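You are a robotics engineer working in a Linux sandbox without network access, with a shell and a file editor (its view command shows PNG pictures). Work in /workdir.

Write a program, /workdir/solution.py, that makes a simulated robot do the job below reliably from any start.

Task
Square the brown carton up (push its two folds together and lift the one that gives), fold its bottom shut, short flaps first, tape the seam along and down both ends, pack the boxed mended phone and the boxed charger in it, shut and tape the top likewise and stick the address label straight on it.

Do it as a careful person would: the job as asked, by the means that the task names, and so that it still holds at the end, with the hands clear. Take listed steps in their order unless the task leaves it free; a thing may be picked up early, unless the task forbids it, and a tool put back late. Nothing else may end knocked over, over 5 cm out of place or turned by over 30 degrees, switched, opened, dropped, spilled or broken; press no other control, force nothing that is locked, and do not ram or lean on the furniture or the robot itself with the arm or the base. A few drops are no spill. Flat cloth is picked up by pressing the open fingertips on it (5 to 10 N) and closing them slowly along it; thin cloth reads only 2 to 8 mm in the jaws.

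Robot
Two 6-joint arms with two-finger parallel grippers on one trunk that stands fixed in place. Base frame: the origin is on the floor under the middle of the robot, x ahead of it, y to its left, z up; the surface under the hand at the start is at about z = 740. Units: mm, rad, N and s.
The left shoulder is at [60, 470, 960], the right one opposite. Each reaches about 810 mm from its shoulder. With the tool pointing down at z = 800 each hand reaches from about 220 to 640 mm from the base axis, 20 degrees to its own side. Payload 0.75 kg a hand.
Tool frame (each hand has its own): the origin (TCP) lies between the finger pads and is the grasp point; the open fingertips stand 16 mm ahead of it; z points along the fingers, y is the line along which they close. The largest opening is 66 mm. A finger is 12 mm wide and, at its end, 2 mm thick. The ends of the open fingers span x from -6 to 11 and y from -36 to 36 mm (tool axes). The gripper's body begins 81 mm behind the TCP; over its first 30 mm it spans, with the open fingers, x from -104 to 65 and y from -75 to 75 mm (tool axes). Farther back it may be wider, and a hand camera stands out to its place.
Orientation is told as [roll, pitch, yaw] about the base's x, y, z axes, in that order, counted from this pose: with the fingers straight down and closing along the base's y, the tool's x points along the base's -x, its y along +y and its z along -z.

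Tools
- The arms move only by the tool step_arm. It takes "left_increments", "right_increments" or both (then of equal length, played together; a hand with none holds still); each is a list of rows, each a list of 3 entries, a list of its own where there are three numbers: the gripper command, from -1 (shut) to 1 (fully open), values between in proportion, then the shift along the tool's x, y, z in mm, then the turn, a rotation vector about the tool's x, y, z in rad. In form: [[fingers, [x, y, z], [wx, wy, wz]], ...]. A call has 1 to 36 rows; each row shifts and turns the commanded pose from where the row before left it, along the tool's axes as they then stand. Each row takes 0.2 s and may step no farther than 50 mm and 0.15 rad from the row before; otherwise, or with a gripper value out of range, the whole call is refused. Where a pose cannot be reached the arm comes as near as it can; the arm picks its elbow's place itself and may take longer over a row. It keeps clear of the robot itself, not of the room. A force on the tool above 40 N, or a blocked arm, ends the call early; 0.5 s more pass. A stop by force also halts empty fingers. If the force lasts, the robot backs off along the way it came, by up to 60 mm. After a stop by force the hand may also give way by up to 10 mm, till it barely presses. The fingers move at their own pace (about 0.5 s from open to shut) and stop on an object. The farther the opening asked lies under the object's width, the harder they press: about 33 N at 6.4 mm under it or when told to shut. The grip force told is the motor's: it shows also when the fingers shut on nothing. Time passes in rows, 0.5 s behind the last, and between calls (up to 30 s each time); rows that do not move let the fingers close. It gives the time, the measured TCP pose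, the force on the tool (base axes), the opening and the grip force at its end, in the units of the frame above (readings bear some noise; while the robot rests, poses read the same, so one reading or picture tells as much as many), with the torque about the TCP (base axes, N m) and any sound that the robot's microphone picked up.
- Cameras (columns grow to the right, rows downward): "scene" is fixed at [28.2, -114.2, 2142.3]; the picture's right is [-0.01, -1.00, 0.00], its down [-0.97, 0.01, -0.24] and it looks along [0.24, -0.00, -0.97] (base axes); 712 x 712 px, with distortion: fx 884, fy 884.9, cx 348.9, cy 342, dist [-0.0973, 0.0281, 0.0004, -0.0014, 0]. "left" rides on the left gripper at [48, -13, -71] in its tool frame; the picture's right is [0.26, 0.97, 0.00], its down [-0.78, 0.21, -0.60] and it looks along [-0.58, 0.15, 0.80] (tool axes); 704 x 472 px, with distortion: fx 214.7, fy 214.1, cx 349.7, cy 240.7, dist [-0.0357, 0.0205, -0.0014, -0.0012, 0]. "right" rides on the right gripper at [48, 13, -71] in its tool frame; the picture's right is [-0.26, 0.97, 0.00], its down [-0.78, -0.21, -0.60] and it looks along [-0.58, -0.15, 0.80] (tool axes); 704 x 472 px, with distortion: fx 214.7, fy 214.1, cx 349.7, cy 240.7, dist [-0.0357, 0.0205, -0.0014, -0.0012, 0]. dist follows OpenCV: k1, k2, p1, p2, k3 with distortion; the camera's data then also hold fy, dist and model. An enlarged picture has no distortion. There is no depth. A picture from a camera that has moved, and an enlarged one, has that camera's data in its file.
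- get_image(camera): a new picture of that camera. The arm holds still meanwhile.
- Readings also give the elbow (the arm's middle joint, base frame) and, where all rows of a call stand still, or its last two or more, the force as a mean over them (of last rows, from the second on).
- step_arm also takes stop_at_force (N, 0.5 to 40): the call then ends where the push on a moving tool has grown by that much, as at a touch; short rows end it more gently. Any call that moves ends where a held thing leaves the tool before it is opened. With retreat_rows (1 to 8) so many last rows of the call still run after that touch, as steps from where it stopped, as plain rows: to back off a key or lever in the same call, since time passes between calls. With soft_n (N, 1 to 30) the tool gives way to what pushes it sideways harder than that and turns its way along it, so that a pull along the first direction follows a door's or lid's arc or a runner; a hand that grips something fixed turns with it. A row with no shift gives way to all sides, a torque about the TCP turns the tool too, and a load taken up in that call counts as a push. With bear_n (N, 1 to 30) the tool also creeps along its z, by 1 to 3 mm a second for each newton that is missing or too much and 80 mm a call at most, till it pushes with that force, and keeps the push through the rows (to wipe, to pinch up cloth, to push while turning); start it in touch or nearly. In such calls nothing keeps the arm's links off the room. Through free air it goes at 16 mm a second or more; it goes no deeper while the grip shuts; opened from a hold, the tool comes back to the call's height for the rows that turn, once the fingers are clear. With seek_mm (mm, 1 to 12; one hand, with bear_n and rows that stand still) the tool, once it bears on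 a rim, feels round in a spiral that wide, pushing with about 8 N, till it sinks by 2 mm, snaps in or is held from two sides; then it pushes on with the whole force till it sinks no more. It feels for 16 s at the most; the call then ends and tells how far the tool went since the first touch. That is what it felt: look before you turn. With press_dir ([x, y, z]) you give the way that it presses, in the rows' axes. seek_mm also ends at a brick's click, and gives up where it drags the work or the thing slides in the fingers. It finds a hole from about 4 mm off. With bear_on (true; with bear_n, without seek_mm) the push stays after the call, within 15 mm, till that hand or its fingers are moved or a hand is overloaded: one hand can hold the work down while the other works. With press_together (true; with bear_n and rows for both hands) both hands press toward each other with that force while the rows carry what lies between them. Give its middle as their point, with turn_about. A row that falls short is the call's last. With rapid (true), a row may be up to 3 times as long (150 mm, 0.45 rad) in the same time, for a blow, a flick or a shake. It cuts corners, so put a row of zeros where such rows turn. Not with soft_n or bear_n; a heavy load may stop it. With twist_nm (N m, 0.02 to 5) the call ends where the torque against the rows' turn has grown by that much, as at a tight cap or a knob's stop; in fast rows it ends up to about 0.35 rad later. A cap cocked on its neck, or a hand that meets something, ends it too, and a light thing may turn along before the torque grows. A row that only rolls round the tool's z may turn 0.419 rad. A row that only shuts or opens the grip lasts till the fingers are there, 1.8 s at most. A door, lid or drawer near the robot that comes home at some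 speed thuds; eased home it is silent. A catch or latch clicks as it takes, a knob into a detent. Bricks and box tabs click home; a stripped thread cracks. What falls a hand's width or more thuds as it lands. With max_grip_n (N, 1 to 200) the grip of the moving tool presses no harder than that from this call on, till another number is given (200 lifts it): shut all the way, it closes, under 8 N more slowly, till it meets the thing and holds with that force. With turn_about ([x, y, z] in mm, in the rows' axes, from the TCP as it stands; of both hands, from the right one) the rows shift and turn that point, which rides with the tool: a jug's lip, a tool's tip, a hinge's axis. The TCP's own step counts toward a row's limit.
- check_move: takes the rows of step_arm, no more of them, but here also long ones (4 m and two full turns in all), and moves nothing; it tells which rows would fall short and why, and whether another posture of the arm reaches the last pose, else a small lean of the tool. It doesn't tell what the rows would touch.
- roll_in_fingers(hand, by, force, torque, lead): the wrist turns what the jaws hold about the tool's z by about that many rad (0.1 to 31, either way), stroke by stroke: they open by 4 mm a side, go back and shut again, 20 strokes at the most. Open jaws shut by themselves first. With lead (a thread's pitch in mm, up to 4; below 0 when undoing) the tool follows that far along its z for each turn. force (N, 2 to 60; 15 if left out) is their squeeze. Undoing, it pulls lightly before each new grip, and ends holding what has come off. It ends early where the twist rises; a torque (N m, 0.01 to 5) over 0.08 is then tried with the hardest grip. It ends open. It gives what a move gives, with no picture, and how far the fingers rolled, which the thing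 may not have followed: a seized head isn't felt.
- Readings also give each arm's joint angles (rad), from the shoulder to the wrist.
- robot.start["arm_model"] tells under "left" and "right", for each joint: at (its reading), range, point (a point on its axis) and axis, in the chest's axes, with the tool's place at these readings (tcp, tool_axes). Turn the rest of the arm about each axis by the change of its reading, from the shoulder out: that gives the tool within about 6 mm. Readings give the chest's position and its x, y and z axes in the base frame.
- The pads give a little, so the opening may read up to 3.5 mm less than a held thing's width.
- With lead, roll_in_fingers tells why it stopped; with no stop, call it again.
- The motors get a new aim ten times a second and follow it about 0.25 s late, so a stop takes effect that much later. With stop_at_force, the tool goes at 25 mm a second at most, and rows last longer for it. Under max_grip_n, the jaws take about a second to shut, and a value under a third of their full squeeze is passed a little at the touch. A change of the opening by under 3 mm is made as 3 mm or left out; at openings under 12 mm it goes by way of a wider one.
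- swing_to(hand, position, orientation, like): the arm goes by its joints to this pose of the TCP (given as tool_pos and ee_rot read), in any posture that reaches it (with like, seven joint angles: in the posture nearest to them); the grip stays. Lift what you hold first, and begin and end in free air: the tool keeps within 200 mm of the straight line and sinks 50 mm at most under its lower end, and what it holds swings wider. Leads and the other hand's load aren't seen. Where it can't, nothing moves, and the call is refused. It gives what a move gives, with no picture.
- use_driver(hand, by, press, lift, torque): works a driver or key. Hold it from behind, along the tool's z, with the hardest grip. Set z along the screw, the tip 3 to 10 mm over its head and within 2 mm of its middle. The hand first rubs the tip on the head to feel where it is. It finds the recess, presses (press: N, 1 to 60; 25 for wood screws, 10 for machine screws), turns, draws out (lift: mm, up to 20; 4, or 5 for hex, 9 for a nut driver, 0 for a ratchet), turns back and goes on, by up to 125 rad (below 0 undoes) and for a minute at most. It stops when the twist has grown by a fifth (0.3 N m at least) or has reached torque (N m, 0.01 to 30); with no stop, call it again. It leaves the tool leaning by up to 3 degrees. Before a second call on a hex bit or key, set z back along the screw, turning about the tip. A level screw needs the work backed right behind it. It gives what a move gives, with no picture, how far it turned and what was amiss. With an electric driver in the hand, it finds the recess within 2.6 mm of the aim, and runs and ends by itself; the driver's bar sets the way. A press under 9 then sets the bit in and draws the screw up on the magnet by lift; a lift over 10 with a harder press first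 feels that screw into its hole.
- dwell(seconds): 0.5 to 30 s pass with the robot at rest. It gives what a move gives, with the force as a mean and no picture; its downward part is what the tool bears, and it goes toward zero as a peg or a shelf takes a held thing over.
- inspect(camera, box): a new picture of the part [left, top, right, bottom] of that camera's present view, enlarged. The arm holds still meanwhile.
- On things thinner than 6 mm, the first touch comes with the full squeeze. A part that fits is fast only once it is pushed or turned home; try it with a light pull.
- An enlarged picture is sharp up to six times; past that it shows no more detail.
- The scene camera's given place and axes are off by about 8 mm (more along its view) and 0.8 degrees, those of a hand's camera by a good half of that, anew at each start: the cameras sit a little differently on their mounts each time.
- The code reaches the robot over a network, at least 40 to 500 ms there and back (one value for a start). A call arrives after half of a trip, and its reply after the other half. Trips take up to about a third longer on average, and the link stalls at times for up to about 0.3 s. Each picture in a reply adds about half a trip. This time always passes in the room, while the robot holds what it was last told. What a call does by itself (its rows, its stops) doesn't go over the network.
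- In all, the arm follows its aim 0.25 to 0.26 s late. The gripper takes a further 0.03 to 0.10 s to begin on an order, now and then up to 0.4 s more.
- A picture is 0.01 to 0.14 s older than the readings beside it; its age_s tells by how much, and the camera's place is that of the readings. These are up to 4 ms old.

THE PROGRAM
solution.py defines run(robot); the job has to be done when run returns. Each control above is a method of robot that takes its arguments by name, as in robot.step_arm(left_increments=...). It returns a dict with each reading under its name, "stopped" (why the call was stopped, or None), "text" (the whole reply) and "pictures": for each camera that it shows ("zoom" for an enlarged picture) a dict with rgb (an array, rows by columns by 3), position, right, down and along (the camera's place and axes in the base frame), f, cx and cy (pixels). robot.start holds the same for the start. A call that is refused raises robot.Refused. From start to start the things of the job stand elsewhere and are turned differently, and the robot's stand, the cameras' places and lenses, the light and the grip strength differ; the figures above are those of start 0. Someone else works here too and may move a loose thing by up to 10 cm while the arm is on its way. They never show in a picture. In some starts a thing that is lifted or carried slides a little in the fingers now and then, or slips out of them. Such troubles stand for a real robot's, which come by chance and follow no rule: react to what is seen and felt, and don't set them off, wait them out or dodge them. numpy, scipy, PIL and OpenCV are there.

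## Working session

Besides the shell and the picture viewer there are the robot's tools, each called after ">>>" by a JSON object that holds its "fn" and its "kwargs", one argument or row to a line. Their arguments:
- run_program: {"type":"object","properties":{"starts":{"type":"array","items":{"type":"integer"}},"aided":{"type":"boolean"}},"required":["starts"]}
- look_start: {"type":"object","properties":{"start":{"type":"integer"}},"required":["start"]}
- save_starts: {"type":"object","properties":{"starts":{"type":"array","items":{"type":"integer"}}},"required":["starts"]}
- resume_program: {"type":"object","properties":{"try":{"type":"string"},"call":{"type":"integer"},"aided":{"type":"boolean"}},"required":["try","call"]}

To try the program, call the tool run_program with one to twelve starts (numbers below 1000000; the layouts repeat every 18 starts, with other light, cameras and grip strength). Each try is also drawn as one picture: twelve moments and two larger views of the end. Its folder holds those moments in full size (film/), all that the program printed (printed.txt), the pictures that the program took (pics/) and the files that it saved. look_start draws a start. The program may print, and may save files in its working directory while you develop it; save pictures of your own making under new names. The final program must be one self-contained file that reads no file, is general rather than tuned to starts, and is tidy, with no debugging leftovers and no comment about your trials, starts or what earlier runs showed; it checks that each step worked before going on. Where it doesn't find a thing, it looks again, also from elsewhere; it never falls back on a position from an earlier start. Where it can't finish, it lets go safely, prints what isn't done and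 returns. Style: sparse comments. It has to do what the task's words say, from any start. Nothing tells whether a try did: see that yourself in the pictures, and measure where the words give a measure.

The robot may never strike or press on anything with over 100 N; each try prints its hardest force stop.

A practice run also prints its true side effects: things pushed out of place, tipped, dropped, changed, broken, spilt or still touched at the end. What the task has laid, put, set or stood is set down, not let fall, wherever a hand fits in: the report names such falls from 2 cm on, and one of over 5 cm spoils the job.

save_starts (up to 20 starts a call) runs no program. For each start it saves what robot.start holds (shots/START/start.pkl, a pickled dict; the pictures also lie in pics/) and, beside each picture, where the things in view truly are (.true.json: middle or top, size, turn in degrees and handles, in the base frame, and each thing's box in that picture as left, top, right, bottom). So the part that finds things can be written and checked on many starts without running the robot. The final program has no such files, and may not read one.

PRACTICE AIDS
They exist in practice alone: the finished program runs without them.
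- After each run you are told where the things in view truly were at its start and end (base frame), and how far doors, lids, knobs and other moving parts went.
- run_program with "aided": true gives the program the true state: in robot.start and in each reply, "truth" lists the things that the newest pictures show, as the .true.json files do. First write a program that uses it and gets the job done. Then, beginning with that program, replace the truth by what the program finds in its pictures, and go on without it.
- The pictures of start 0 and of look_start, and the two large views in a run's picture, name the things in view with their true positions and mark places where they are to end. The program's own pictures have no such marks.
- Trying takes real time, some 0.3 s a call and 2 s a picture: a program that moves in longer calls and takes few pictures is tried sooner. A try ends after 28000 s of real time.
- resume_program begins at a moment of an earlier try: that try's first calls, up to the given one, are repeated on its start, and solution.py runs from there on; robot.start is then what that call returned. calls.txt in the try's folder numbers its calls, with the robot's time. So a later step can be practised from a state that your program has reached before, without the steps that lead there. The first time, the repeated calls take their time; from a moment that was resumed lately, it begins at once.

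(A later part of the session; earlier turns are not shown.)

```bash
cd /workdir; for s in 33 30 34; do echo "=== $s"; grep -n -B14 -A30 "held thing left" runs/098_start$s/log.txt | cut -c1-200 | head -70; done
```

```text
=== 33
509-586 step 1 t1386 r[129 -155 939] e[-5 1 -10] F[-4 -2 -1] Ty0.85 g22.3 rip 
510-587 step 1 t1388 r[128 -155 939] e[-6 2 -10] F[-4 0 -2] Ty0.90 g22.9  
511-588 step 1 t1389 r[128 -155 940] e[-6 2 -11] F[-5 -2 -2] Ty1.00 g23.5  
512-589 step 4 t1390 r[131 -156 931] e[-7 4 -4] F[-8 -1 2] Ty0.63 g23.5  
513-590 step 3 t1392 r[140 -156 928] e[-7 4 -4] F[-8 -3 2] Ty0.72 g23.5 rip, snap, rip 
514-591 step 1 t1393 r[156 -155 940] e[-7 1 -5] F[-5 -2 -12] Ty0.87 g23.5  
515-592 step 1 t1394 r[167 -156 949] e[-6 1 -3] F[-6 -1 -12] Ty0.89 g23.5  
516-593 step 1 t1395 r[178 -157 957] e[-6 -0 -1] F[-5 -1 -12] Ty0.83 g23.5 snap 
517-594 step 4 t1397 r[162 -158 976] e[-6 -1 -0] F[2 1 -10] Ty0.25 g23.7  
518-595 step 4 t1399 r[161 -156 1014] e[-2 2 3] F[-0 1 -10] Ty0.25 g23.7  
519-596 step 4 t1400 r[158 -155 1050] e[-2 2 4] F[2 0 -10] Ty0.23 g23.5  
520-597 step 4 t1402 r[272 -170 1101] e[-3 3 -1] F[-4 -2 -3] Ty0.21 g23.5  
521-598 step 4 t1404 r[374 -250 1130] e[-2 2 0] F[-4 0 -4] Ty0.17 g23.5  
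522-599 step 3 t1405 r[424 -347 1132] e[-4 1 -1] F[-5 2 -5] Ty0.15 g23.1  
523:600 step 3 t1408 r[514 -411 1113] e[70 -62 -23] F[-2 1 -0] Ty-0.01 g0.0 thud stopped in row 3 (right hand): the held thing left the tool; the commanded pose is now the measured one
524:600 FAILED stopped in row 3 (right hand): the held thing left the tool; the commanded pose is now the measured one check:332<play:360<play:2446<glide:404<travel:474<enter:485<return_gun:2247<tape:
525-602 step 9 t1411 l[377 -88 941] e[-0 1 -1] F[-5 8 -1] Ty-0.03 g65.5  
526-604 step 10 t1415 r[515 -412 1194] e[1 -1 1] F[2 -1 -2] Ty-0.01 g0.0  
527-605 step 29 t1422 l[225 571 1142] e[0 -1 1] F[3 0 3] Ty-0.11 g65.5  
528-607 step 19 t1428 r[224 -568 1141] e[0 -3 2] F[2 -1 4] Ty0.07 g0.0  
529-609 SEE carton S(402,-156,1) z842 s[90 90] l[90 90] k-2.4 sc0.58 err[-1 -2 -0] true k-2.5 0.2s
530-609 SEE taped True 0.0s
531-609 DONE S(402,-156,1) z842 s[90 90] l[90 90] k-2.4
532-609 ==== STEP 18 stick the label on
533-610 SEE carton S(402,-156,1) z842 s[90 90] l[90 90] k-2.4 sc0.59 err[-0 -2 -0] true k-2.5 0.2s
534-611 SEE label [587 70 815] 5 sc0.82 err[-0 -4 0 -0] 0.0s
535-612 SEE label_at 4.6 0.2s
536-613 step 1 t1434 l[224 571 1140] e[-1 -1 -1] F[-0 0 -0] Ty-0.09 g32.5  
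537-614 step 16 t1438 l[512 168 984] e[0 0 1] F[-4 3 -0] Ty0.07 g32.5  
538-616 step 7 t1442 l[487 83 872] e[-1 -0 -1] F[-4 5 1] Ty0.10 g32.5  
539-618 SEE confirm label[82] 0.0s
540-619 step 4 t1445 l[499 80 819] e[-2 1 0] F[-3 3 3] Ty0.12 g32.5  
541-620 step 4 t1447 l[530 70 820] e[0 -1 2] F[-3 4 3] Ty-0.14 g32.5  
542-621 step 1 t1449 l[532 70 823] e[2 -1 5] F[-8 7 7] Ty-0.22 g0.0  
543-622 step 9 t1452 l[515 76 850] e[0 1 1] F[4 -4 -4] Ty-0.05 g0.0  
544-623 step 6 t1454 l[494 81 887] e[-1 1 -2] F[4 -4 -4] Ty-0.10 g0.0  
545-624 step 2 t1455 l[493 80 947] e[-2 -0 -2] F[-1 1 -4] Ty-0.12 g0.0  
546-625 step 9 t1458 l[344 -124 1006] e[-1 -1 -1] F[-1 8 0] Ty-0.02 g0.0  
547-626 step 2 t1459 l[343 -124 967] e[-2 -1 -0] F[-0 -2 2] Ty0.01 g0.0  
548-628 SEE confirm carton[50] 0.1s
549-629 SEE held_label [ 0.4  1.5 -0.5] 0.3s
550-630 step 2 t1464 l[344 -123 931] e[-1 0 -1] F[0 -2 2] Ty-0.02 g0.0  
551-631 step 13 t1467 l[344 -125 859] e[-1 -2 2] F[-2 10 4] Ty-0.09 g0.0  
552-632 step 1 t1468 r[223 -565 1137] e[-1 -0 -2] F[-0 0 1] Ty0.06 g26.0  
553-633 step 20 t1473 r[443 -134 915] e[1 0 -0] F[-4 -3 -1] Ty0.02 g26.0  
554-635 step 2 t1476 r[442 -135 870] e[0 -0 1] F[1 0 2] Ty0.10 g26.0  
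=== 30
515-591 step 1 t1224 r[118 -154 942] e[-5 1 -9] F[-5 -3 -2] Ty0.73 g22.1  
516-592 step 1 t1225 r[118 -154 942] e[-5 2 -9] F[-4 -2 -2] Ty0.80 g22.8 rip 
517-593 step 1 t1226 r[117 -154 942] e[-6 3 -11] F[-6 -2 -3] Ty0.83 g23.3  
518-594 step 1 t1227 r[116 -153 942] e[-7 3 -12] F[-4 -1 -3] Ty0.98 g24.0  
519-595 step 4 t1229 r[121 -154 935] e[-7 5 -5] F[-8 -4 4] Ty0.65 g24.0  
520-596 step 3 t1230 r[130 -154 931] e[-7 4 -5] F[-8 -2 4] Ty0.66 g24.0 rip 
521-597 step 1 t1231 r[147 -154 942] e[-6 2 -6] F[-6 -2 -12] Ty0.83 g24.2 snap, rip 
522-598 step 4 t1232 r[155 -155 965] e[-2 2 -0] F[-2 -1 -12] Ty0.25 g24.2  
523-599 step 4 t1234 r[155 -154 998] e[-2 3 -1] F[1 -1 -11] Ty0.24 g24.2  
524-600 step 4 t1236 r[151 -154 1034] e[-2 3 1] F[0 -0 -11] Ty0.24 g24.2  
525-601 step 2 t1237 r[150 -154 1053] e[-2 3 1] F[1 -0 -10] Ty0.27 g24.2 snap 
526-602 step 4 t1238 r[264 -181 1110] e[-1 4 0] F[-5 -2 -4] Ty0.17 g24.2  
527-603 step 4 t1240 r[351 -278 1136] e[-3 3 -1] F[-4 1 -4] Ty0.16 g24.2  
528-604 step 3 t1241 r[384 -385 1136] e[-1 1 -4] F[-5 1 -4] Ty0.12 g24.2  
529:605 step 3 t1243 r[458 -461 1120] e[56 -74 -22] F[-1 0 1] Ty0.01 g0.0 thud stopped in row 3 (right hand): the held thing left the tool; the commanded pose is now the measured one
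530:605 FAILED stopped in row 3 (right hand): the held thing left the tool; the commanded pose is now the measured one check:332<play:360<play:2446<glide:404<travel:474<enter:485<return_gun:2247<tape:
531-607 step 9 t1246 l[374 -92 941] e[1 -1 -0] F[-5 7 -1] Ty-0.05 g65.5  
532-609 step 10 t1250 r[459 -462 1200] e[1 -1 0] F[-0 -1 -4] Ty-0.01 g0.0  
533-610 step 29 t1257 l[227 563 1143] e[1 -0 3] F[3 1 3] Ty-0.12 g65.5  
534-612 step 18 t1262 r[223 -565 1141] e[-1 -2 1] F[1 -2 4] Ty0.09 g0.0  
535-614 SEE carton S(397,-157,0) z842 s[90 90] l[90 90] k-2.2 sc0.59 err[-3 -2 -1] true k-2.3 0.2s
536-614 SEE taped True 0.0s
537-614 DONE S(397,-157,0) z842 s[90 90] l[90 90] k-2.2
538-614 ==== STEP 18 stick the label on
539-615 SEE carton S(397,-157,0) z842 s[90 90] l[90 90] k-2.2 sc0.61 err[-3 -2 -1] true k-2.3 0.2s
540-616 SEE label [603 35 815] -31 sc0.85 err[-2 -4 0 -0] 0.0s
541-617 SEE label_at -31.4 0.2s
542-618 step 1 t1266 l[226 563 1139] e[-0 -0 -2] F[-1 -0 -0] Ty0.08 g32.4  
543-619 step 25 t1272 l[530 103 873] e[0 -1 0] F[-5 4 2] Ty-0.03 g32.4  
544-621 SEE confirm label[85] 0.0s
545-622 step 6 t1275 l[537 92 819] e[-1 -0 -0] F[-4 3 3] Ty0.09 g32.4  
546-623 step 4 t1276 l[556 69 818] e[-1 -0 -1] F[-4 3 3] Ty-0.07 g32.4  
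547-624 step 1 t1278 l[557 67 821] e[0 -2 2] F[-9 7 9] Ty-0.29 g1.9  
548-625 step 9 t1280 l[548 82 847] e[0 1 -2] F[3 -3 -5] Ty-0.04 g0.2  
549-626 step 6 t1282 l[535 97 886] e[-0 1 -3] F[5 -3 -4] Ty-0.06 g0.2  
550-627 step 2 t1284 l[536 98 948] e[1 2 -1] F[-1 0 -3] Ty0.01 g0.2  
551-628 step 13 t1287 l[479 -13 1046] e[0 -1 -0] F[-4 5 1] Ty0.04 g0.2  
552-629 step 6 t1289 l[393 -163 1047] e[-1 1 -1] F[-3 7 2] Ty-0.01 g0.2  
553-631 step 10 t1293 l[249 -150 1052] e[-1 -1 -0] F[-0 11 -2] Ty-0.04 g0.2  
554-632 step 4 t1295 l[340 -123 967] e[-0 1 0] F[2 -10 -1] Ty0.03 g0.2  
555-634 SEE confirm carton[60] 0.1s
556-635 SEE held_label [1.2 3.6 1. ] 0.2s
557-636 step 2 t1298 l[341 -124 931] e[1 -0 -1] F[0 -2 1] Ty0.00 g0.2  
558-637 step 13 t1301 l[340 -124 859] e[0 -0 2] F[-3 7 3] Ty-0.01 g0.2  
559-638 step 1 t1302 r[224 -562 1138] e[-0 1 -2] F[-0 0 1] Ty0.06 g25.9  
560-639 step 20 t1307 r[436 -134 915] e[-0 1 -0] F[-6 -4 0] Ty0.14 g25.9  
=== 34
258-333 step 4 t656 r[102 -143 1008] e[-5 2 -5] F[-6 -3 0] Ty0.55 g23.5 rip 
259-334 step 3 t657 r[110 -141 1006] e[-5 4 -2] F[-9 -3 1] Ty0.78 g23.5 rip 
260-335 step 1 t658 r[127 -142 1018] e[-5 1 -3] F[-3 0 -11] Ty0.89 g23.7  
261-336 step 1 t659 r[138 -142 1027] e[-5 2 -2] F[-4 1 -9] Ty0.89 g23.7  
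262-337 step 1 t660 r[149 -142 1035] e[-4 1 -0] F[-2 2 -11] Ty0.76 g23.8 snap 
263-338 step 4 t661 r[135 -143 1057] e[-2 1 3] F[-0 2 -10] Ty0.26 g23.8  
264-339 step 4 t663 r[131 -144 1093] e[-2 -1 4] F[2 2 -8] Ty0.28 g23.8  
265-340 step 4 t664 r[129 -144 1128] e[-0 -1 4] F[2 0 -9] Ty0.23 g23.8  
266-341 step 4 t666 r[242 -166 1156] e[0 1 1] F[-4 -2 -5] Ty0.22 g23.7  
267-342 step 4 t667 r[338 -248 1160] e[0 -1 0] F[-4 0 -6] Ty0.17 g23.0  
268-343 step 2 t668 r[370 -308 1156] e[1 0 1] F[-5 0 -6] Ty0.10 g22.5  
269-344 step 2 t669 r[369 -309 1116] e[-0 -1 1] F[0 1 -2] Ty0.17 g22.4  
270-346 SEE held_gun [-9 -1 0 0 -1 5] sc0.69 true[-8 -3 -5 -0 -1 4] roller err[2 4 -1] 0.4s
271-347 step 4 t672 r[352 -326 1081] e[-5 0 -2] F[0 2 -2] Ty0.24 g22.3  
272:348 step 4 t674 r[334 -348 1037] e[19 -33 -30] F[-0 0 -1] Ty-0.02 g0.0 thud stopped in row 4 (right hand): the held thing left the tool; the commanded pose is now the measured one
273:348 FAILED stopped in row 4 (right hand): the held thing left the tool; the commanded pose is now the measured one check:332<play:360<play:2446<follow:386<go:389<return_gun:2250<tape:2311<<lambda>
274-350 step 9 t677 l[351 -77 1017] e[-0 -0 -0] F[-5 7 -2] Ty-0.04 g65.8  
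275-352 step 10 t680 r[333 -347 1117] e[-0 1 -0] F[-0 -1 -3] Ty-0.03 g0.0  
276-353 step 28 t686 l[220 576 1139] e[-1 0 1] F[2 0 3] Ty-0.13 g65.8  
277-355 step 16 t691 r[229 -567 1142] e[-0 -0 1] F[1 0 -2] Ty0.08 g0.0  
278-359 SEE carton S(375,-140,0) z916 s[90 90] l[90 90] k2.2 sc0.51 err[2 3 0] true k2.3 4.4s
279-359 SEE taped True 0.0s
280-359 DONE S(375,-140,0) z916 s[90 90] l[90 90] k2.2
281-359 ==== STEP 8 put the tape gun back
282-362 SEE gun [688 -425 769] 170 n1 t0 sc0.62 true[384 -339 1042] -15 tilt89 7.6s
283-363 step 19 t710 r[646 -429 891] e[-0 -0 4] F[-8 -1 -1] Ty0.11 g0.0  
284-365 SEE confirm gun[64] 0.0s
285-366 step 36 t719 r[389 -429 814] e[3 -0 2] F[7 1 9] Ty-0.03 g0.0  
286-367 step 16 t723 r[328 -427 884] e[1 1 1] F[0 0 -4] Ty-0.13 g0.0  
287-368 step 19 t727 r[230 -567 1143] e[1 0 1] F[1 -0 -4] Ty-0.11 g0.0  
288-372 SEE gun [371 -425 769] 170 n1 t0 sc0.62 true[369 -426 769] 171 tilt0 8.4s
289-373 step 1 t738 r[229 -567 1140] e[-0 1 -2] F[-0 -1 1] Ty-0.01 g55.7  
290-374 step 31 t745 r[473 -425 849] e[1 -1 -0] F[-6 -0 2] Ty0.10 g55.7  
291-376 SEE confirm gun[64] 0.1s
292-377 step 6 t748 r[471 -426 768] e[-0 -1 -1] F[1 -0 2] Ty0.15 g55.7  
293-378 step 1 t750 r[470 -425 766] e[-1 -1 -3] F[-0 0 4] Ty0.01 g21.8  
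294-379 step 36 t758 r[484 -418 1065] e[-1 1 -3] F[-7 -1 -7] Ty-0.13 g21.8  
295-380 step 36 t766 r[399 -427 1006] e[1 -1 3] F[5 0 4] Ty-0.30 g21.8  
296-381 step 26 t771 r[234 -455 787] e[-0 -0 18] F[2 0 2] Ty-0.05 g21.8  
297-382 step 1 t772 r[234 -455 787] e[-1 -0 18] F[0 0 1] Ty0.15 g55.9  
298-383 step 3 t774 r[236 -456 867] e[2 -1 18] F[1 -1 -4] Ty-0.09 g55.9  
299-384 step 10 t776 r[230 -562 1162] e[1 6 20] F[0 1 -3] Ty-0.06 g55.9  
300-388 SEE gun [330 -430 769] 7 n1 t0 sc0.69 true[328 -433 769] 8 tilt0 9.5s
301-388 DONE S(375,-140,0) z916 s[90 90] l[90 90] k2.2
302-388 ==== STEP 9 turn it over
303-391 SEE carton S(375,-140,0) z916 s[90 90] l[90 90] k2.4 sc0.52 err[2 3 0] true k2.3 2.6s
```

```bash
cd /workdir && cat src/c_things.py
```

```text
# ------------------------------------------------------------------ things

CARD, FLAP, FLAT_TOP, FLAT_ANGLE = 3.6, 75.5, 12.6, 2
HALF_LONG, HALF_WIDE, HALF_HIGH = 110.0, 75.0, 50.5
RIM_UPRIGHT = TABLE + 2 * HALF_HIGH + 1.5
RIM_ON_FLAPS = TABLE + 2 * HALF_HIGH + FLAP
FLOOR = TABLE + 8
ITEMS = {'charger': vec(85, 50, 30), 'phone': vec(140, 45, 50)}
LABEL, LABEL_HEIGHT, FEEDER_BOXES = vec(115, 76.5), 75.0, ('feeder', 'label')

# The gun's axes: from the handle's end towards the head, towards the roll, and off the side plate.
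ROLLER, ROLL, GRASP = vec(295, -33.5, 0), vec(190, 26, 0), vec(112, 0, 0)
PLATE = np.c_[[(299, -29), (292, -37), (208, -17), (116, -15), (116, 43), (220, 43), (299, -29)], [-28] * 7]
GUN_WEIGHT, GUN_BOXES = 4.3, ('gun', 'roll')
# How it can lie (on its plate, overturned, on edge roll down or up), the height of its roll and a red spot on it.
GUN_RESTS = [(np.eye(3), 29, ROLL), (turn(Y, -4) @ turn(X, 180), 29, X * 65),
             (turn(Y, -20) @ turn(X, -90), 54.5, X * 65), (turn(Y, -7) @ turn(X, 90), 59.5, X * 65)]

Frame = namedtuple('Frame', 'p R')
SQUARE_HOLD = Frame(-DOWN @ GRASP, DOWN)


class Placed:
    """A carton's place on the table: u runs along its long walls, v across them."""

    @property
    def u(self):
        return heading(self.az)

    @property
    def v(self):
        return heading(self.az + 90)

    def at(self, along, aside=0, up=0):
        return vec(self.x, self.y, self.level + up) + self.u * along + self.v * aside

    def towards(self, goal, t):
        x, y, az = (1 - t) * vec(*self[:3]) + t * vec(*goal[:3])
        return self._replace(x=x, y=y, az=az)

    def off(self, other):
        return max(np.hypot(self.x - other.x, self.y - other.y), 2 * abs(wrap(self.az - other.az, 180)))


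class Lying(Placed, namedtuple('Lying', 'x y az angle')):
    """On the long wall whose middle is at x, y; the walls' angle is 2 when flat and 90 when square."""
    level = TABLE

    def facing(self, _):
        return self

    def fold(self, angle):
        c, s = cos_sin(angle)
        return self.at(HALF_LONG + 2 * HALF_WIDE * c, 0, 2 * HALF_WIDE * s)

    def hull(self):
        c, s = np.multiply(cos_sin(self.angle), HALF_WIDE)
        return Box(self.at(c, 0, s + 2), turn(Z, self.az), vec(HALF_LONG + abs(c) + CARD * s / HALF_WIDE, HALF_HIGH + FLAP, s + CARD))


class Standing(Placed, namedtuple('Standing', 'x y az level shorts longs skew', defaults=((0, 0), (0, 0), 0))):
    """On end, with the rim at level; the upper flaps' angles (-u, +u and -v, +v) are 0 upright and 90 shut."""

    def facing(self, az):
        """The same carton, with u taken the way that lies nearer to az."""
        order = 1 if abs(wrap(self.az - az)) <= 90 else -1
        return self._replace(az=az + wrap(self.az - az, 180), shorts=self.shorts[::order], longs=self.longs[::order])

    def hull(self):
        top = self.level + max(CARD, FLAP * cos_sin(min(self.shorts + self.longs, key=abs))[0] + 2)
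        splay = max(0, -FLAP * cos_sin(min(self.longs))[1])
        return flat_box(self.x, self.y, self.az, 2 * (HALF_LONG + CARD), 2 * (HALF_WIDE + CARD + splay), top)


def gun_boxes(gun):
    return {'gun': Box(gun.p + gun.R @ vec(153.5, -15, 0), gun.R, vec(153.5, 31, 29)),
            'roll': Box(gun.p + gun.R @ ROLL, gun.R, vec(48, 53, 29))}


def gun_balls(held=SQUARE_HOLD):
    roll = [(*ROLL + heading(a) * 36 + Z * z, 21) for a in range(0, 360, 45) for z in (-13, 13)]
    head = [(s, t, z, 18) for s, t in ((262, -8), (293, -30)) for z in (-14, 14)]
    balls = np.array([(s, 0, 0, 16) for s in (10, 35, 60, 85)] + roll + head, float)
    return np.c_[held.p + balls[:, :3] @ held.R.T, balls[:, 3]]


def box_balls(held, half):
    radius = half[1:].max()
    return np.array([(*held.p + held.R[:, 0] * s, radius * 1.2) for s in np.linspace(-1, 1, 5) * (half[0] - radius / 2)])


def feeder_boxes(label):
    return {'feeder': flat_box(*(label.p + label.R[:, 0] * 26)[:2], azimuth(label.R[:, 0]), 118, 120, label.p[2]),
            'label': Box(label.p - Z * 2, label.R, vec(*LABEL / 2 - 4, 2))}


def outline(box, spacing=30):
    """Points along a box's edges, as balls without a radius."""
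    points = []
    for k in range(3):
        t = np.linspace(-1, 1, int(2 * box.half[k] / spacing) + 2)
        points += [np.roll(np.c_[t, np.full((len(t), 2), corner)], k, 1) for corner in product((-1, 1), repeat=2)]
    points = box.centre + np.vstack(points) * box.half @ box.R.T
    return np.c_[points, np.zeros(len(points))]


# -------------------------------------------------------------- hand poses

def held_pose(origin, axes, held, grip=None, push=ZERO):
    """The hand's pose that gives a held thing this place and these axes."""
    R = axes @ held.R.T
    return Pose(origin - R @ held.p, R, grip, push)


def drag_poses(flat, grasp, height=0, force=0):
    """Both hands' fingertips on the flat carton; grasp tells how the left hand leans and is turned."""
    az, tilt, mount = grasp
    return (tip(flat.at(-80, 0, 9 + height), hand(lean(heading(az), tilt), heading(az), X * mount), -1.0, -Z * force),
            tip(flat.at(170, 0, FLAT_TOP + height), hand(lean(Y, 12), Y, X), -1.0, -Z * force))


def fold_poses(flat, angle, squeeze, left_lean, right_lean, mount):
    """The left fingertip on the table behind one fold, a right finger's pad against the other."""
    u = flat.u
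    R = hand(lean(-u, right_lean), u, flat.v)
    pad = flat.fold(angle) + Z * np.interp(angle, (22, 60), (5, -1)) - u * (0.6 * squeeze - 2)
    return (tip(flat.at(0.4 * squeeze - HALF_LONG - 2), hand(lean(u, left_lean), u, flat.v * mount), -1.0),
            tip(pad + R[:, 1] * 33, R, 1.0))


# Walls' angle, how much closer than the folds the hands are sent, and the hands' leans.
RAISING = [(7, 28, 28, 12), (14, 28, 28, 14), (22, 24, 28, 16), (30, 20, 28, 16), (40, 14, 28, 16),
           (50, 10, 30, 16), (60, 7, 33, 15), (70, 6, 38, 14), (80, 5, 42, 13), (88, 5, 45, 12)]


def top_pose(flat, angle, press, tilt=-20, grip=-0.6):
    """The right fingertips on the upper long wall."""
    R, gap = hand(lean(flat.u, tilt), flat.u, flat.v), 33 * (grip + 1)
    height = 2 * CARD - press + max(0, gap * R[2, 1])
    return tip(flat.fold(angle) - flat.u * 67 + Z * height - R[:, 1] * gap / 2, R, grip)


def clamp_poses(middle, axis, half, gap, back, closing, tilt):
    """Both hands' fingertips against two opposite walls; the left hand pushes along the axis."""
    c, s = cos_sin(tilt)
    return tuple(tip(middle - d * (half + CARD + gap + 6 * abs(s)), hand(d * c - back[0] * s, closing, back[1]), 0.3)
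                 for d in (axis, -axis))


def carrying(pose, keys, hover, leave):
    """A way for both hands, with the carton's hull: hover, close in, clamp, carry, let go and leave."""
    (angle, height, t), (last_angle, last_height, last_t) = keys[0], keys[-1]
    return zip(*[pose(angle, height + rise, t, gap) for rise, gap in (hover, (0, hover[1]), (0, 10))],
               *[pose(*key, -6) for key in keys],
               *[pose(last_angle, last_height + rise, last_t, gap) for rise, gap in ((0, 10), leave)])


def carried(start, goal, t, height):
    x, y = (1 - t) * start[:2] + t * vec(goal.x, goal.y)
    return vec(x, y, TABLE + height)


def standing_way(tube, goal):
    """The tube, clamped by its end walls and tipped so that its bottom comes up."""
    def pose(angle, height, t, gap):
        R = turn(Z, tube.az + t * (goal.az - tube.az)) @ turn(X, -angle)
        middle = carried(tube.at(HALF_WIDE * cos_sin(tube.angle)[0]), goal, t, height)
        back = R @ unit(Z - Y)
        return (clamp_poses(middle + R @ vec(0, -15, 25), R[:, 0], HALF_LONG, gap, (back, back), R @ (Y + Z), 10),
                Box(middle, R, vec(HALF_LONG + CARD, HALF_HIGH + FLAP, HALF_WIDE + CARD)))
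    return carrying(pose, [(0, 78.6, 0), (0, 100, 0), (15, 135, 0.1), (30, 155, 0.3), (45, 165, 0.5), (60, 165, 0.7),
                           (75, 160, 0.9), (90, 140, 1), (90, 126, 1)], (40, 30), (30, 40))


def flipping_way(carton, goal):
    """The carton, clamped by its long walls and rolled over."""
    def pose(angle, height, t, gap):
        R = turn(Z, carton.az + t * (goal.az - carton.az)) @ turn(Y, -angle)
        middle, up = carried(carton.at(0), goal, t, height), R[:, 2]
        return (clamp_poses(middle - up * 5, -R[:, 1], HALF_WIDE, gap, (up, -up), R[:, 0], 12 - 24 * angle / 180),
                Box(middle - up * 36, R, vec(HALF_LONG + CARD, HALF_WIDE + CARD, 90)))
    return carrying(pose, [(0, 126, 0), (0, 150, 0), (0, 195, 0), (15, 200, 0.1), (30, 200, 0.2), (45, 200, 0.3), (90, 190, 0.6),
                           (135, 165, 0.9), (160, 125, 1), (180, 69, 1), (180, 54, 1)], (40, 20), (40, 25))


def shifting_way(carton, goal):
    """The carton, clamped high on two walls and set down elsewhere."""
    def pose(_, height, t, gap):
        now = carton.towards(goal, t)
        axis, half = (now.u, HALF_LONG) if goal.az < -45 else (-now.v, HALF_WIDE)
        return clamp_poses(now.at(0, 0, height - 20), axis, half, gap, (Z, Z), across(axis), 12), now.hull()
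    return carrying(pose, [(0, 0, 0), (0, 12, 0), (0, 12, 1), (0, 0, 1)], (40, 25), (40, 25))


def short_poses(carton, angle, radius=40, off=0):
    c, s = cos_sin(angle)
    tilt = np.interp(angle, [0, 90, 120, 150, 170], [32, 18, 12, 2, 0])
    return tuple(tip(carton.at(0, 20, -CARD) + out * HALF_LONG + (Z * c - out * s) * radius + (out * c + Z * s) * (4 + off),
                     hand(lean(-out, tilt) + carton.v * 0.18, carton.u, carton.v), -1.0) for out in (-carton.u, carton.u))


def long_poses(carton, angle, radius=46, off=0):
    c, s = cos_sin(angle)
    return tuple(tip(carton.at(0) + out * HALF_WIDE + (Z * c - out * s) * radius + (out * c + Z * s) * (5 + off),
                     hand(lean(-out, 42), carton.v, carton.u), -1.0) for out in (carton.v, -carton.v))


def splay_poses(carton, aside, up, tilt):
    return tuple(tip(carton.at(0, 0, up) + out * aside, hand(lean(-out, tilt), carton.u, out), 0.3)
                 for out in (carton.v, -carton.v))


SPLAYING = [(60, 120, 25), (44, 90, 25), (44, 52, 25), (62, 52, 22), (89, 53, 12), (107, 45, 8), (118, 35, 8),
            (107, 45, 8), (89, 53, 12), (70, 95, 25)]


def swivel_pose(carton, goal, flap, mount, t, height=0, grip=-1.0, along=0):
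    """A long flap (0: -v, 1: +v) pinched to drag the carton round to the goal: hand pose and its hull."""
    now = carton.towards(goal, t)
    out = now.v * (2 * flap - 1)
    c, s = cos_sin(carton.longs[flap])
    up = Z * c - out * s
    point = now.at(along) + out * (HALF_WIDE + CARD / 2) + up * (50 + height)
    return tip(point, hand(-up, out, across(out) * mount), grip), now.hull()


def item_grasp(item, way_round, tilt):
    """From above across the item's width: the hand's pose, and the item's place in that hand."""
    axes = turn(Z, azimuth(item.R[:, 0]) + way_round)
    pose = tip(item.centre + axes @ vec(10, 0, item.half[2] - 16), axes @ hand(lean(X, tilt), Y, X), 1.0)
    return pose, Frame(pose.R.T @ (item.centre - pose.p), pose.R.T @ axes)


def item_pose(centre, axes, held):
    """The hand's pose for a held item; the fingers stay level even if it sits askew between them."""
    return held_pose(centre, axes @ spin(0, -np.arctan(held.R[1, 2] / held.R[1, 1])), held)


def hold_pose(carton, height=0, force=0, aside=False):
    """Two left fingertips on the long flaps: astride the seam, or beside it to let the roller by."""
    d = heading(carton.az + (-85 if aside else -42))
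    point = carton.at(-20, 54, 7 + height) if aside else carton.at(-45, 0, 7 + height)
    return tip(point, hand(lean(d, 45), across(d), Z), 1.0, -(Z + carton.u * 0.15 * aside) * force)


def lift_way(gun, held=SQUARE_HOLD):
    """Rolls the gun up on its head, since it would swing in the fingers if it were lifted flat."""
    way = []
    for roll, pitch, yaw, *shift in [(0, 0, 0), (0, 6, 0), (15, 14, 0), (30, 20, -4), (45, 24, -8), (55, 26, -12), (62, 28, -16),
                                     (65, 30, -20, -20, 10, 35), (80, 50, -25, -70, 60, 100), (90, 75, -25, -110, 130, 170)]:
        axes = gun.R @ turn(Z, yaw) @ turn(Y, pitch) @ turn(X, roll)
        low = 29 * abs(axes[2, 2]) + 12 * norm(axes[2, :2])
        roller = vec(*(gun.p + gun.R @ ROLLER)[:2], TABLE + low) + vec(*shift or ZERO)
        way.append(held_pose(roller - axes @ ROLLER, axes, held))
    return way


def dangle_pose(gun, along, mount, tilt=0, pitch=0, shift=ZERO):
    """The fingers from above on the handle, which turns between them as the gun is raised on its head."""
    s, (cos, sin) = unit(gun.R[:, 0] * (1, 1, 0)), cos_sin(pitch)
    return Pose(gun.p + gun.R[:, 0] * along + (s * (1 - cos) + Z * sin) * 262 + shift, hand(lean(s, tilt), across(s), s * mount))


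def homing_way(gun, home, mount, tilt, detour):
    """The hand stays upright: it lifts the handle until the gun hangs, turns it, and lays it on its plate at home."""
    out = (dangle_pose(gun, 55, mount).p - SHOULDER['right']) * (1, 1, 0)
    inwards = out * min(0, 460 / norm(out) - 1)
    up = [dangle_pose(gun, 55, mount, tilt * (1 - t), 0, (Z * 300 + inwards * t) * t) for t in np.linspace(0, 1, 4)]
    short = max(0, norm((home.p + home.R[:, 0] * 320 - SHOULDER['right'])[:2]) - 470)
    down = [dangle_pose(home, 37, mount * np.sign(gun.R[2, 2]), tilt, pitch, home.R[:, 0] * (pitch / 4 - short * (pitch > 12)) + Z * rise)
            for pitch, tilt, rise in ((90, 0, 35), (90, 14, 25), (78, 14, 0), (60, 6, 0), (45, 0, 0), (30, 0, 0), (15, 0, 0), (10, 0, 0), (0, 0, 0))]
    angle = wrap(azimuth(down[0].R[:, 1]) - azimuth(up[-1].R[:, 1]))
    angle -= 360 * detour * np.sign(angle)
    return up + [Pose(up[-1].p * (1 - t) + down[0].p * t, turn(Z, angle * t) @ up[-1].R) for t in np.arange(1, 6) / 6] + down


def tipping_way(gun, side, tilt, mount):
    """The handle of a gun that stands on edge, rolled to that side until the gun will fall."""
    pose, pivot = dangle_pose(gun, 45, mount, tilt, 0, Z * 10), vec(*(gun.p + side * 27)[:2], TABLE)
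    rolls = {angle: turn(np.cross(Z, side), angle) for angle in (0, 13, 26, 38)}
    return [Pose(pivot + R @ (pose.p - pivot) + Z * angle / 4, R @ pose.R) for angle, R in rolls.items()]


def nudging_way(side, point, shift, tilt, mount):
    """A shut fingertip comes down on a point, drags it by shift and leaves upwards."""
    out = heading(azimuth(point - SHOULDER[side]))
    R = hand(lean(out, tilt), out, across(out) * mount)
    return [tip(point + offset, R, -1.0, -Z * force)
            for offset, force in ((Z * 75, 0), (Z * 7, 0), (ZERO, 10), (shift, 10), (shift, 0), (shift + Z * 70, 0))]


def roller_pose(carton, held, along, up, tilt, wring=0, push=ZERO, yaw=0):
    """The roller on the seam's line, with the gun hanging in the seam's plane; the hand is wrung on beyond that."""
    s = lean(carton.u, tilt)
    axes = turn(Z, yaw) @ np.c_[s, np.cross(-carton.v, s), -carton.v]
    pose = held_pose(carton.at(along, 0, up) - axes @ ROLLER, axes, held, -1.0, push)
    return pose._replace(R=turn(axes[:, 2], wring) @ pose.R)


TAPING = [(138, -25, 0), (138, -52, 0), (124, -52, 0, -20), (124, 24, 0), (30, 16, 3), (-50, 16, 16), (-108, 17, 22), (-122, 17, 45),
          (-133, 3, 62), (-134, -16, 63), (-124, -48, 56, 15), (-125, -49, 38, 15), (-142, -40, 40), (-150, 40, 40), (-100, 80, 20)]


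def label_pose(centre, long_axis, skew, depth, height, pitch, grip=None):
    """The fingers one above the other at the label's free end, and turned by skew against it."""
    d = turn(Z, skew) @ long_axis
    R = turn(across(long_axis), pitch) @ hand(d, Z, across(d))
    return tip(centre - long_axis * (LABEL[0] / 2 - 15) + d * (depth - 15) + Z * height, R, grip)


def dab_pose(carton, along, aside, height, force=0):
    return tip(carton.at(along, aside, 8 + height), hand(lean(carton.v, 25), carton.u, Z), -0.2, -Z * force)
```

```bash
cd /workdir && cat dev/slips.py; python3 dev/slips.py 2>&1 | cut -c1-220 | tail -50
```

```text
import re,glob
for f in sorted(glob.glob('/workdir/runs/0[6-9]*/log.txt')+glob.glob('/workdir/runs/1*/log.txt')):
    L=open(f).read().split('\n');step='?';out=[]
    for i,l in enumerate(L):
        m=re.search(r'==== STEP (\d+)',l)
        if m: step=m.group(1);n=0
        if 'FAILED' in l and ('held thing' in l or 'slipped' in l):
            p=next(x for x in L[i-1::-1] if ' step ' in x);m=re.search(r't(\d+) (\w\[.*?\])',p)
            where=[w.split(':')[0] for w in l.split()[-1].split('<')];where=[w for w in where if w not in('check','play','follow','go','step','glide','travel','<lambda>','both')]
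            out.append(f"s{step} {m.group(2)} {'<'.join(where[:3])}")
    steps=re.findall(r'==== STEP (\d+)',' '.join(L))
    if out: print(f.split('/')[-2].replace('_start','.'),f'[{steps[0]}-{steps[-1]}]',' | '.join(out))
065.8 [0-17] s1 l[380 84 821] pick<clear_away<make_room | s16 r[383 -580 855] take_gun<tape
070.5 [7-7] s7 r[404 -465 871] take_gun<tape
075.3 [0-7] s7 r[516 -314 1120] swing<enter<return_gun
077.0 [0-7] s7 r[389 -443 919] return_gun<tape<
078.0 [7-7] s7 r[389 -438 934] return_gun<tape<tape
080.0 [7-7] s7 r[382 -483 849] take_gun<tape<
085.4 [7-7] s7 r[443 -550 1295] enter<hang<tape
087.3 [0-19] s7 r[489 -408 894] return_gun<tape<
087.5 [0-19] s7 r[395 -467 873] take_gun<lay_tape<tape
089.17 [4-19] s13 l[272 190 815] check_grip<pick<pack
095.20 [0-1] s1 l[427 241 810] enter<set_down<clear_away
095.21 [0-8] s7 r[485 -345 1041] return_gun<tape<
095.28 [0-8] s7 r[324 -498 937] return_gun<tape<
097.28 [8-8] s8 r[239 -559 796] lead_gun<restore_gun<
098.30 [0-19] s17 r[458 -461 1120] enter<return_gun<tape
098.33 [0-19] s17 r[514 -411 1113] enter<return_gun<tape
098.34 [0-19] s7 r[334 -348 1037] return_gun<tape<
```

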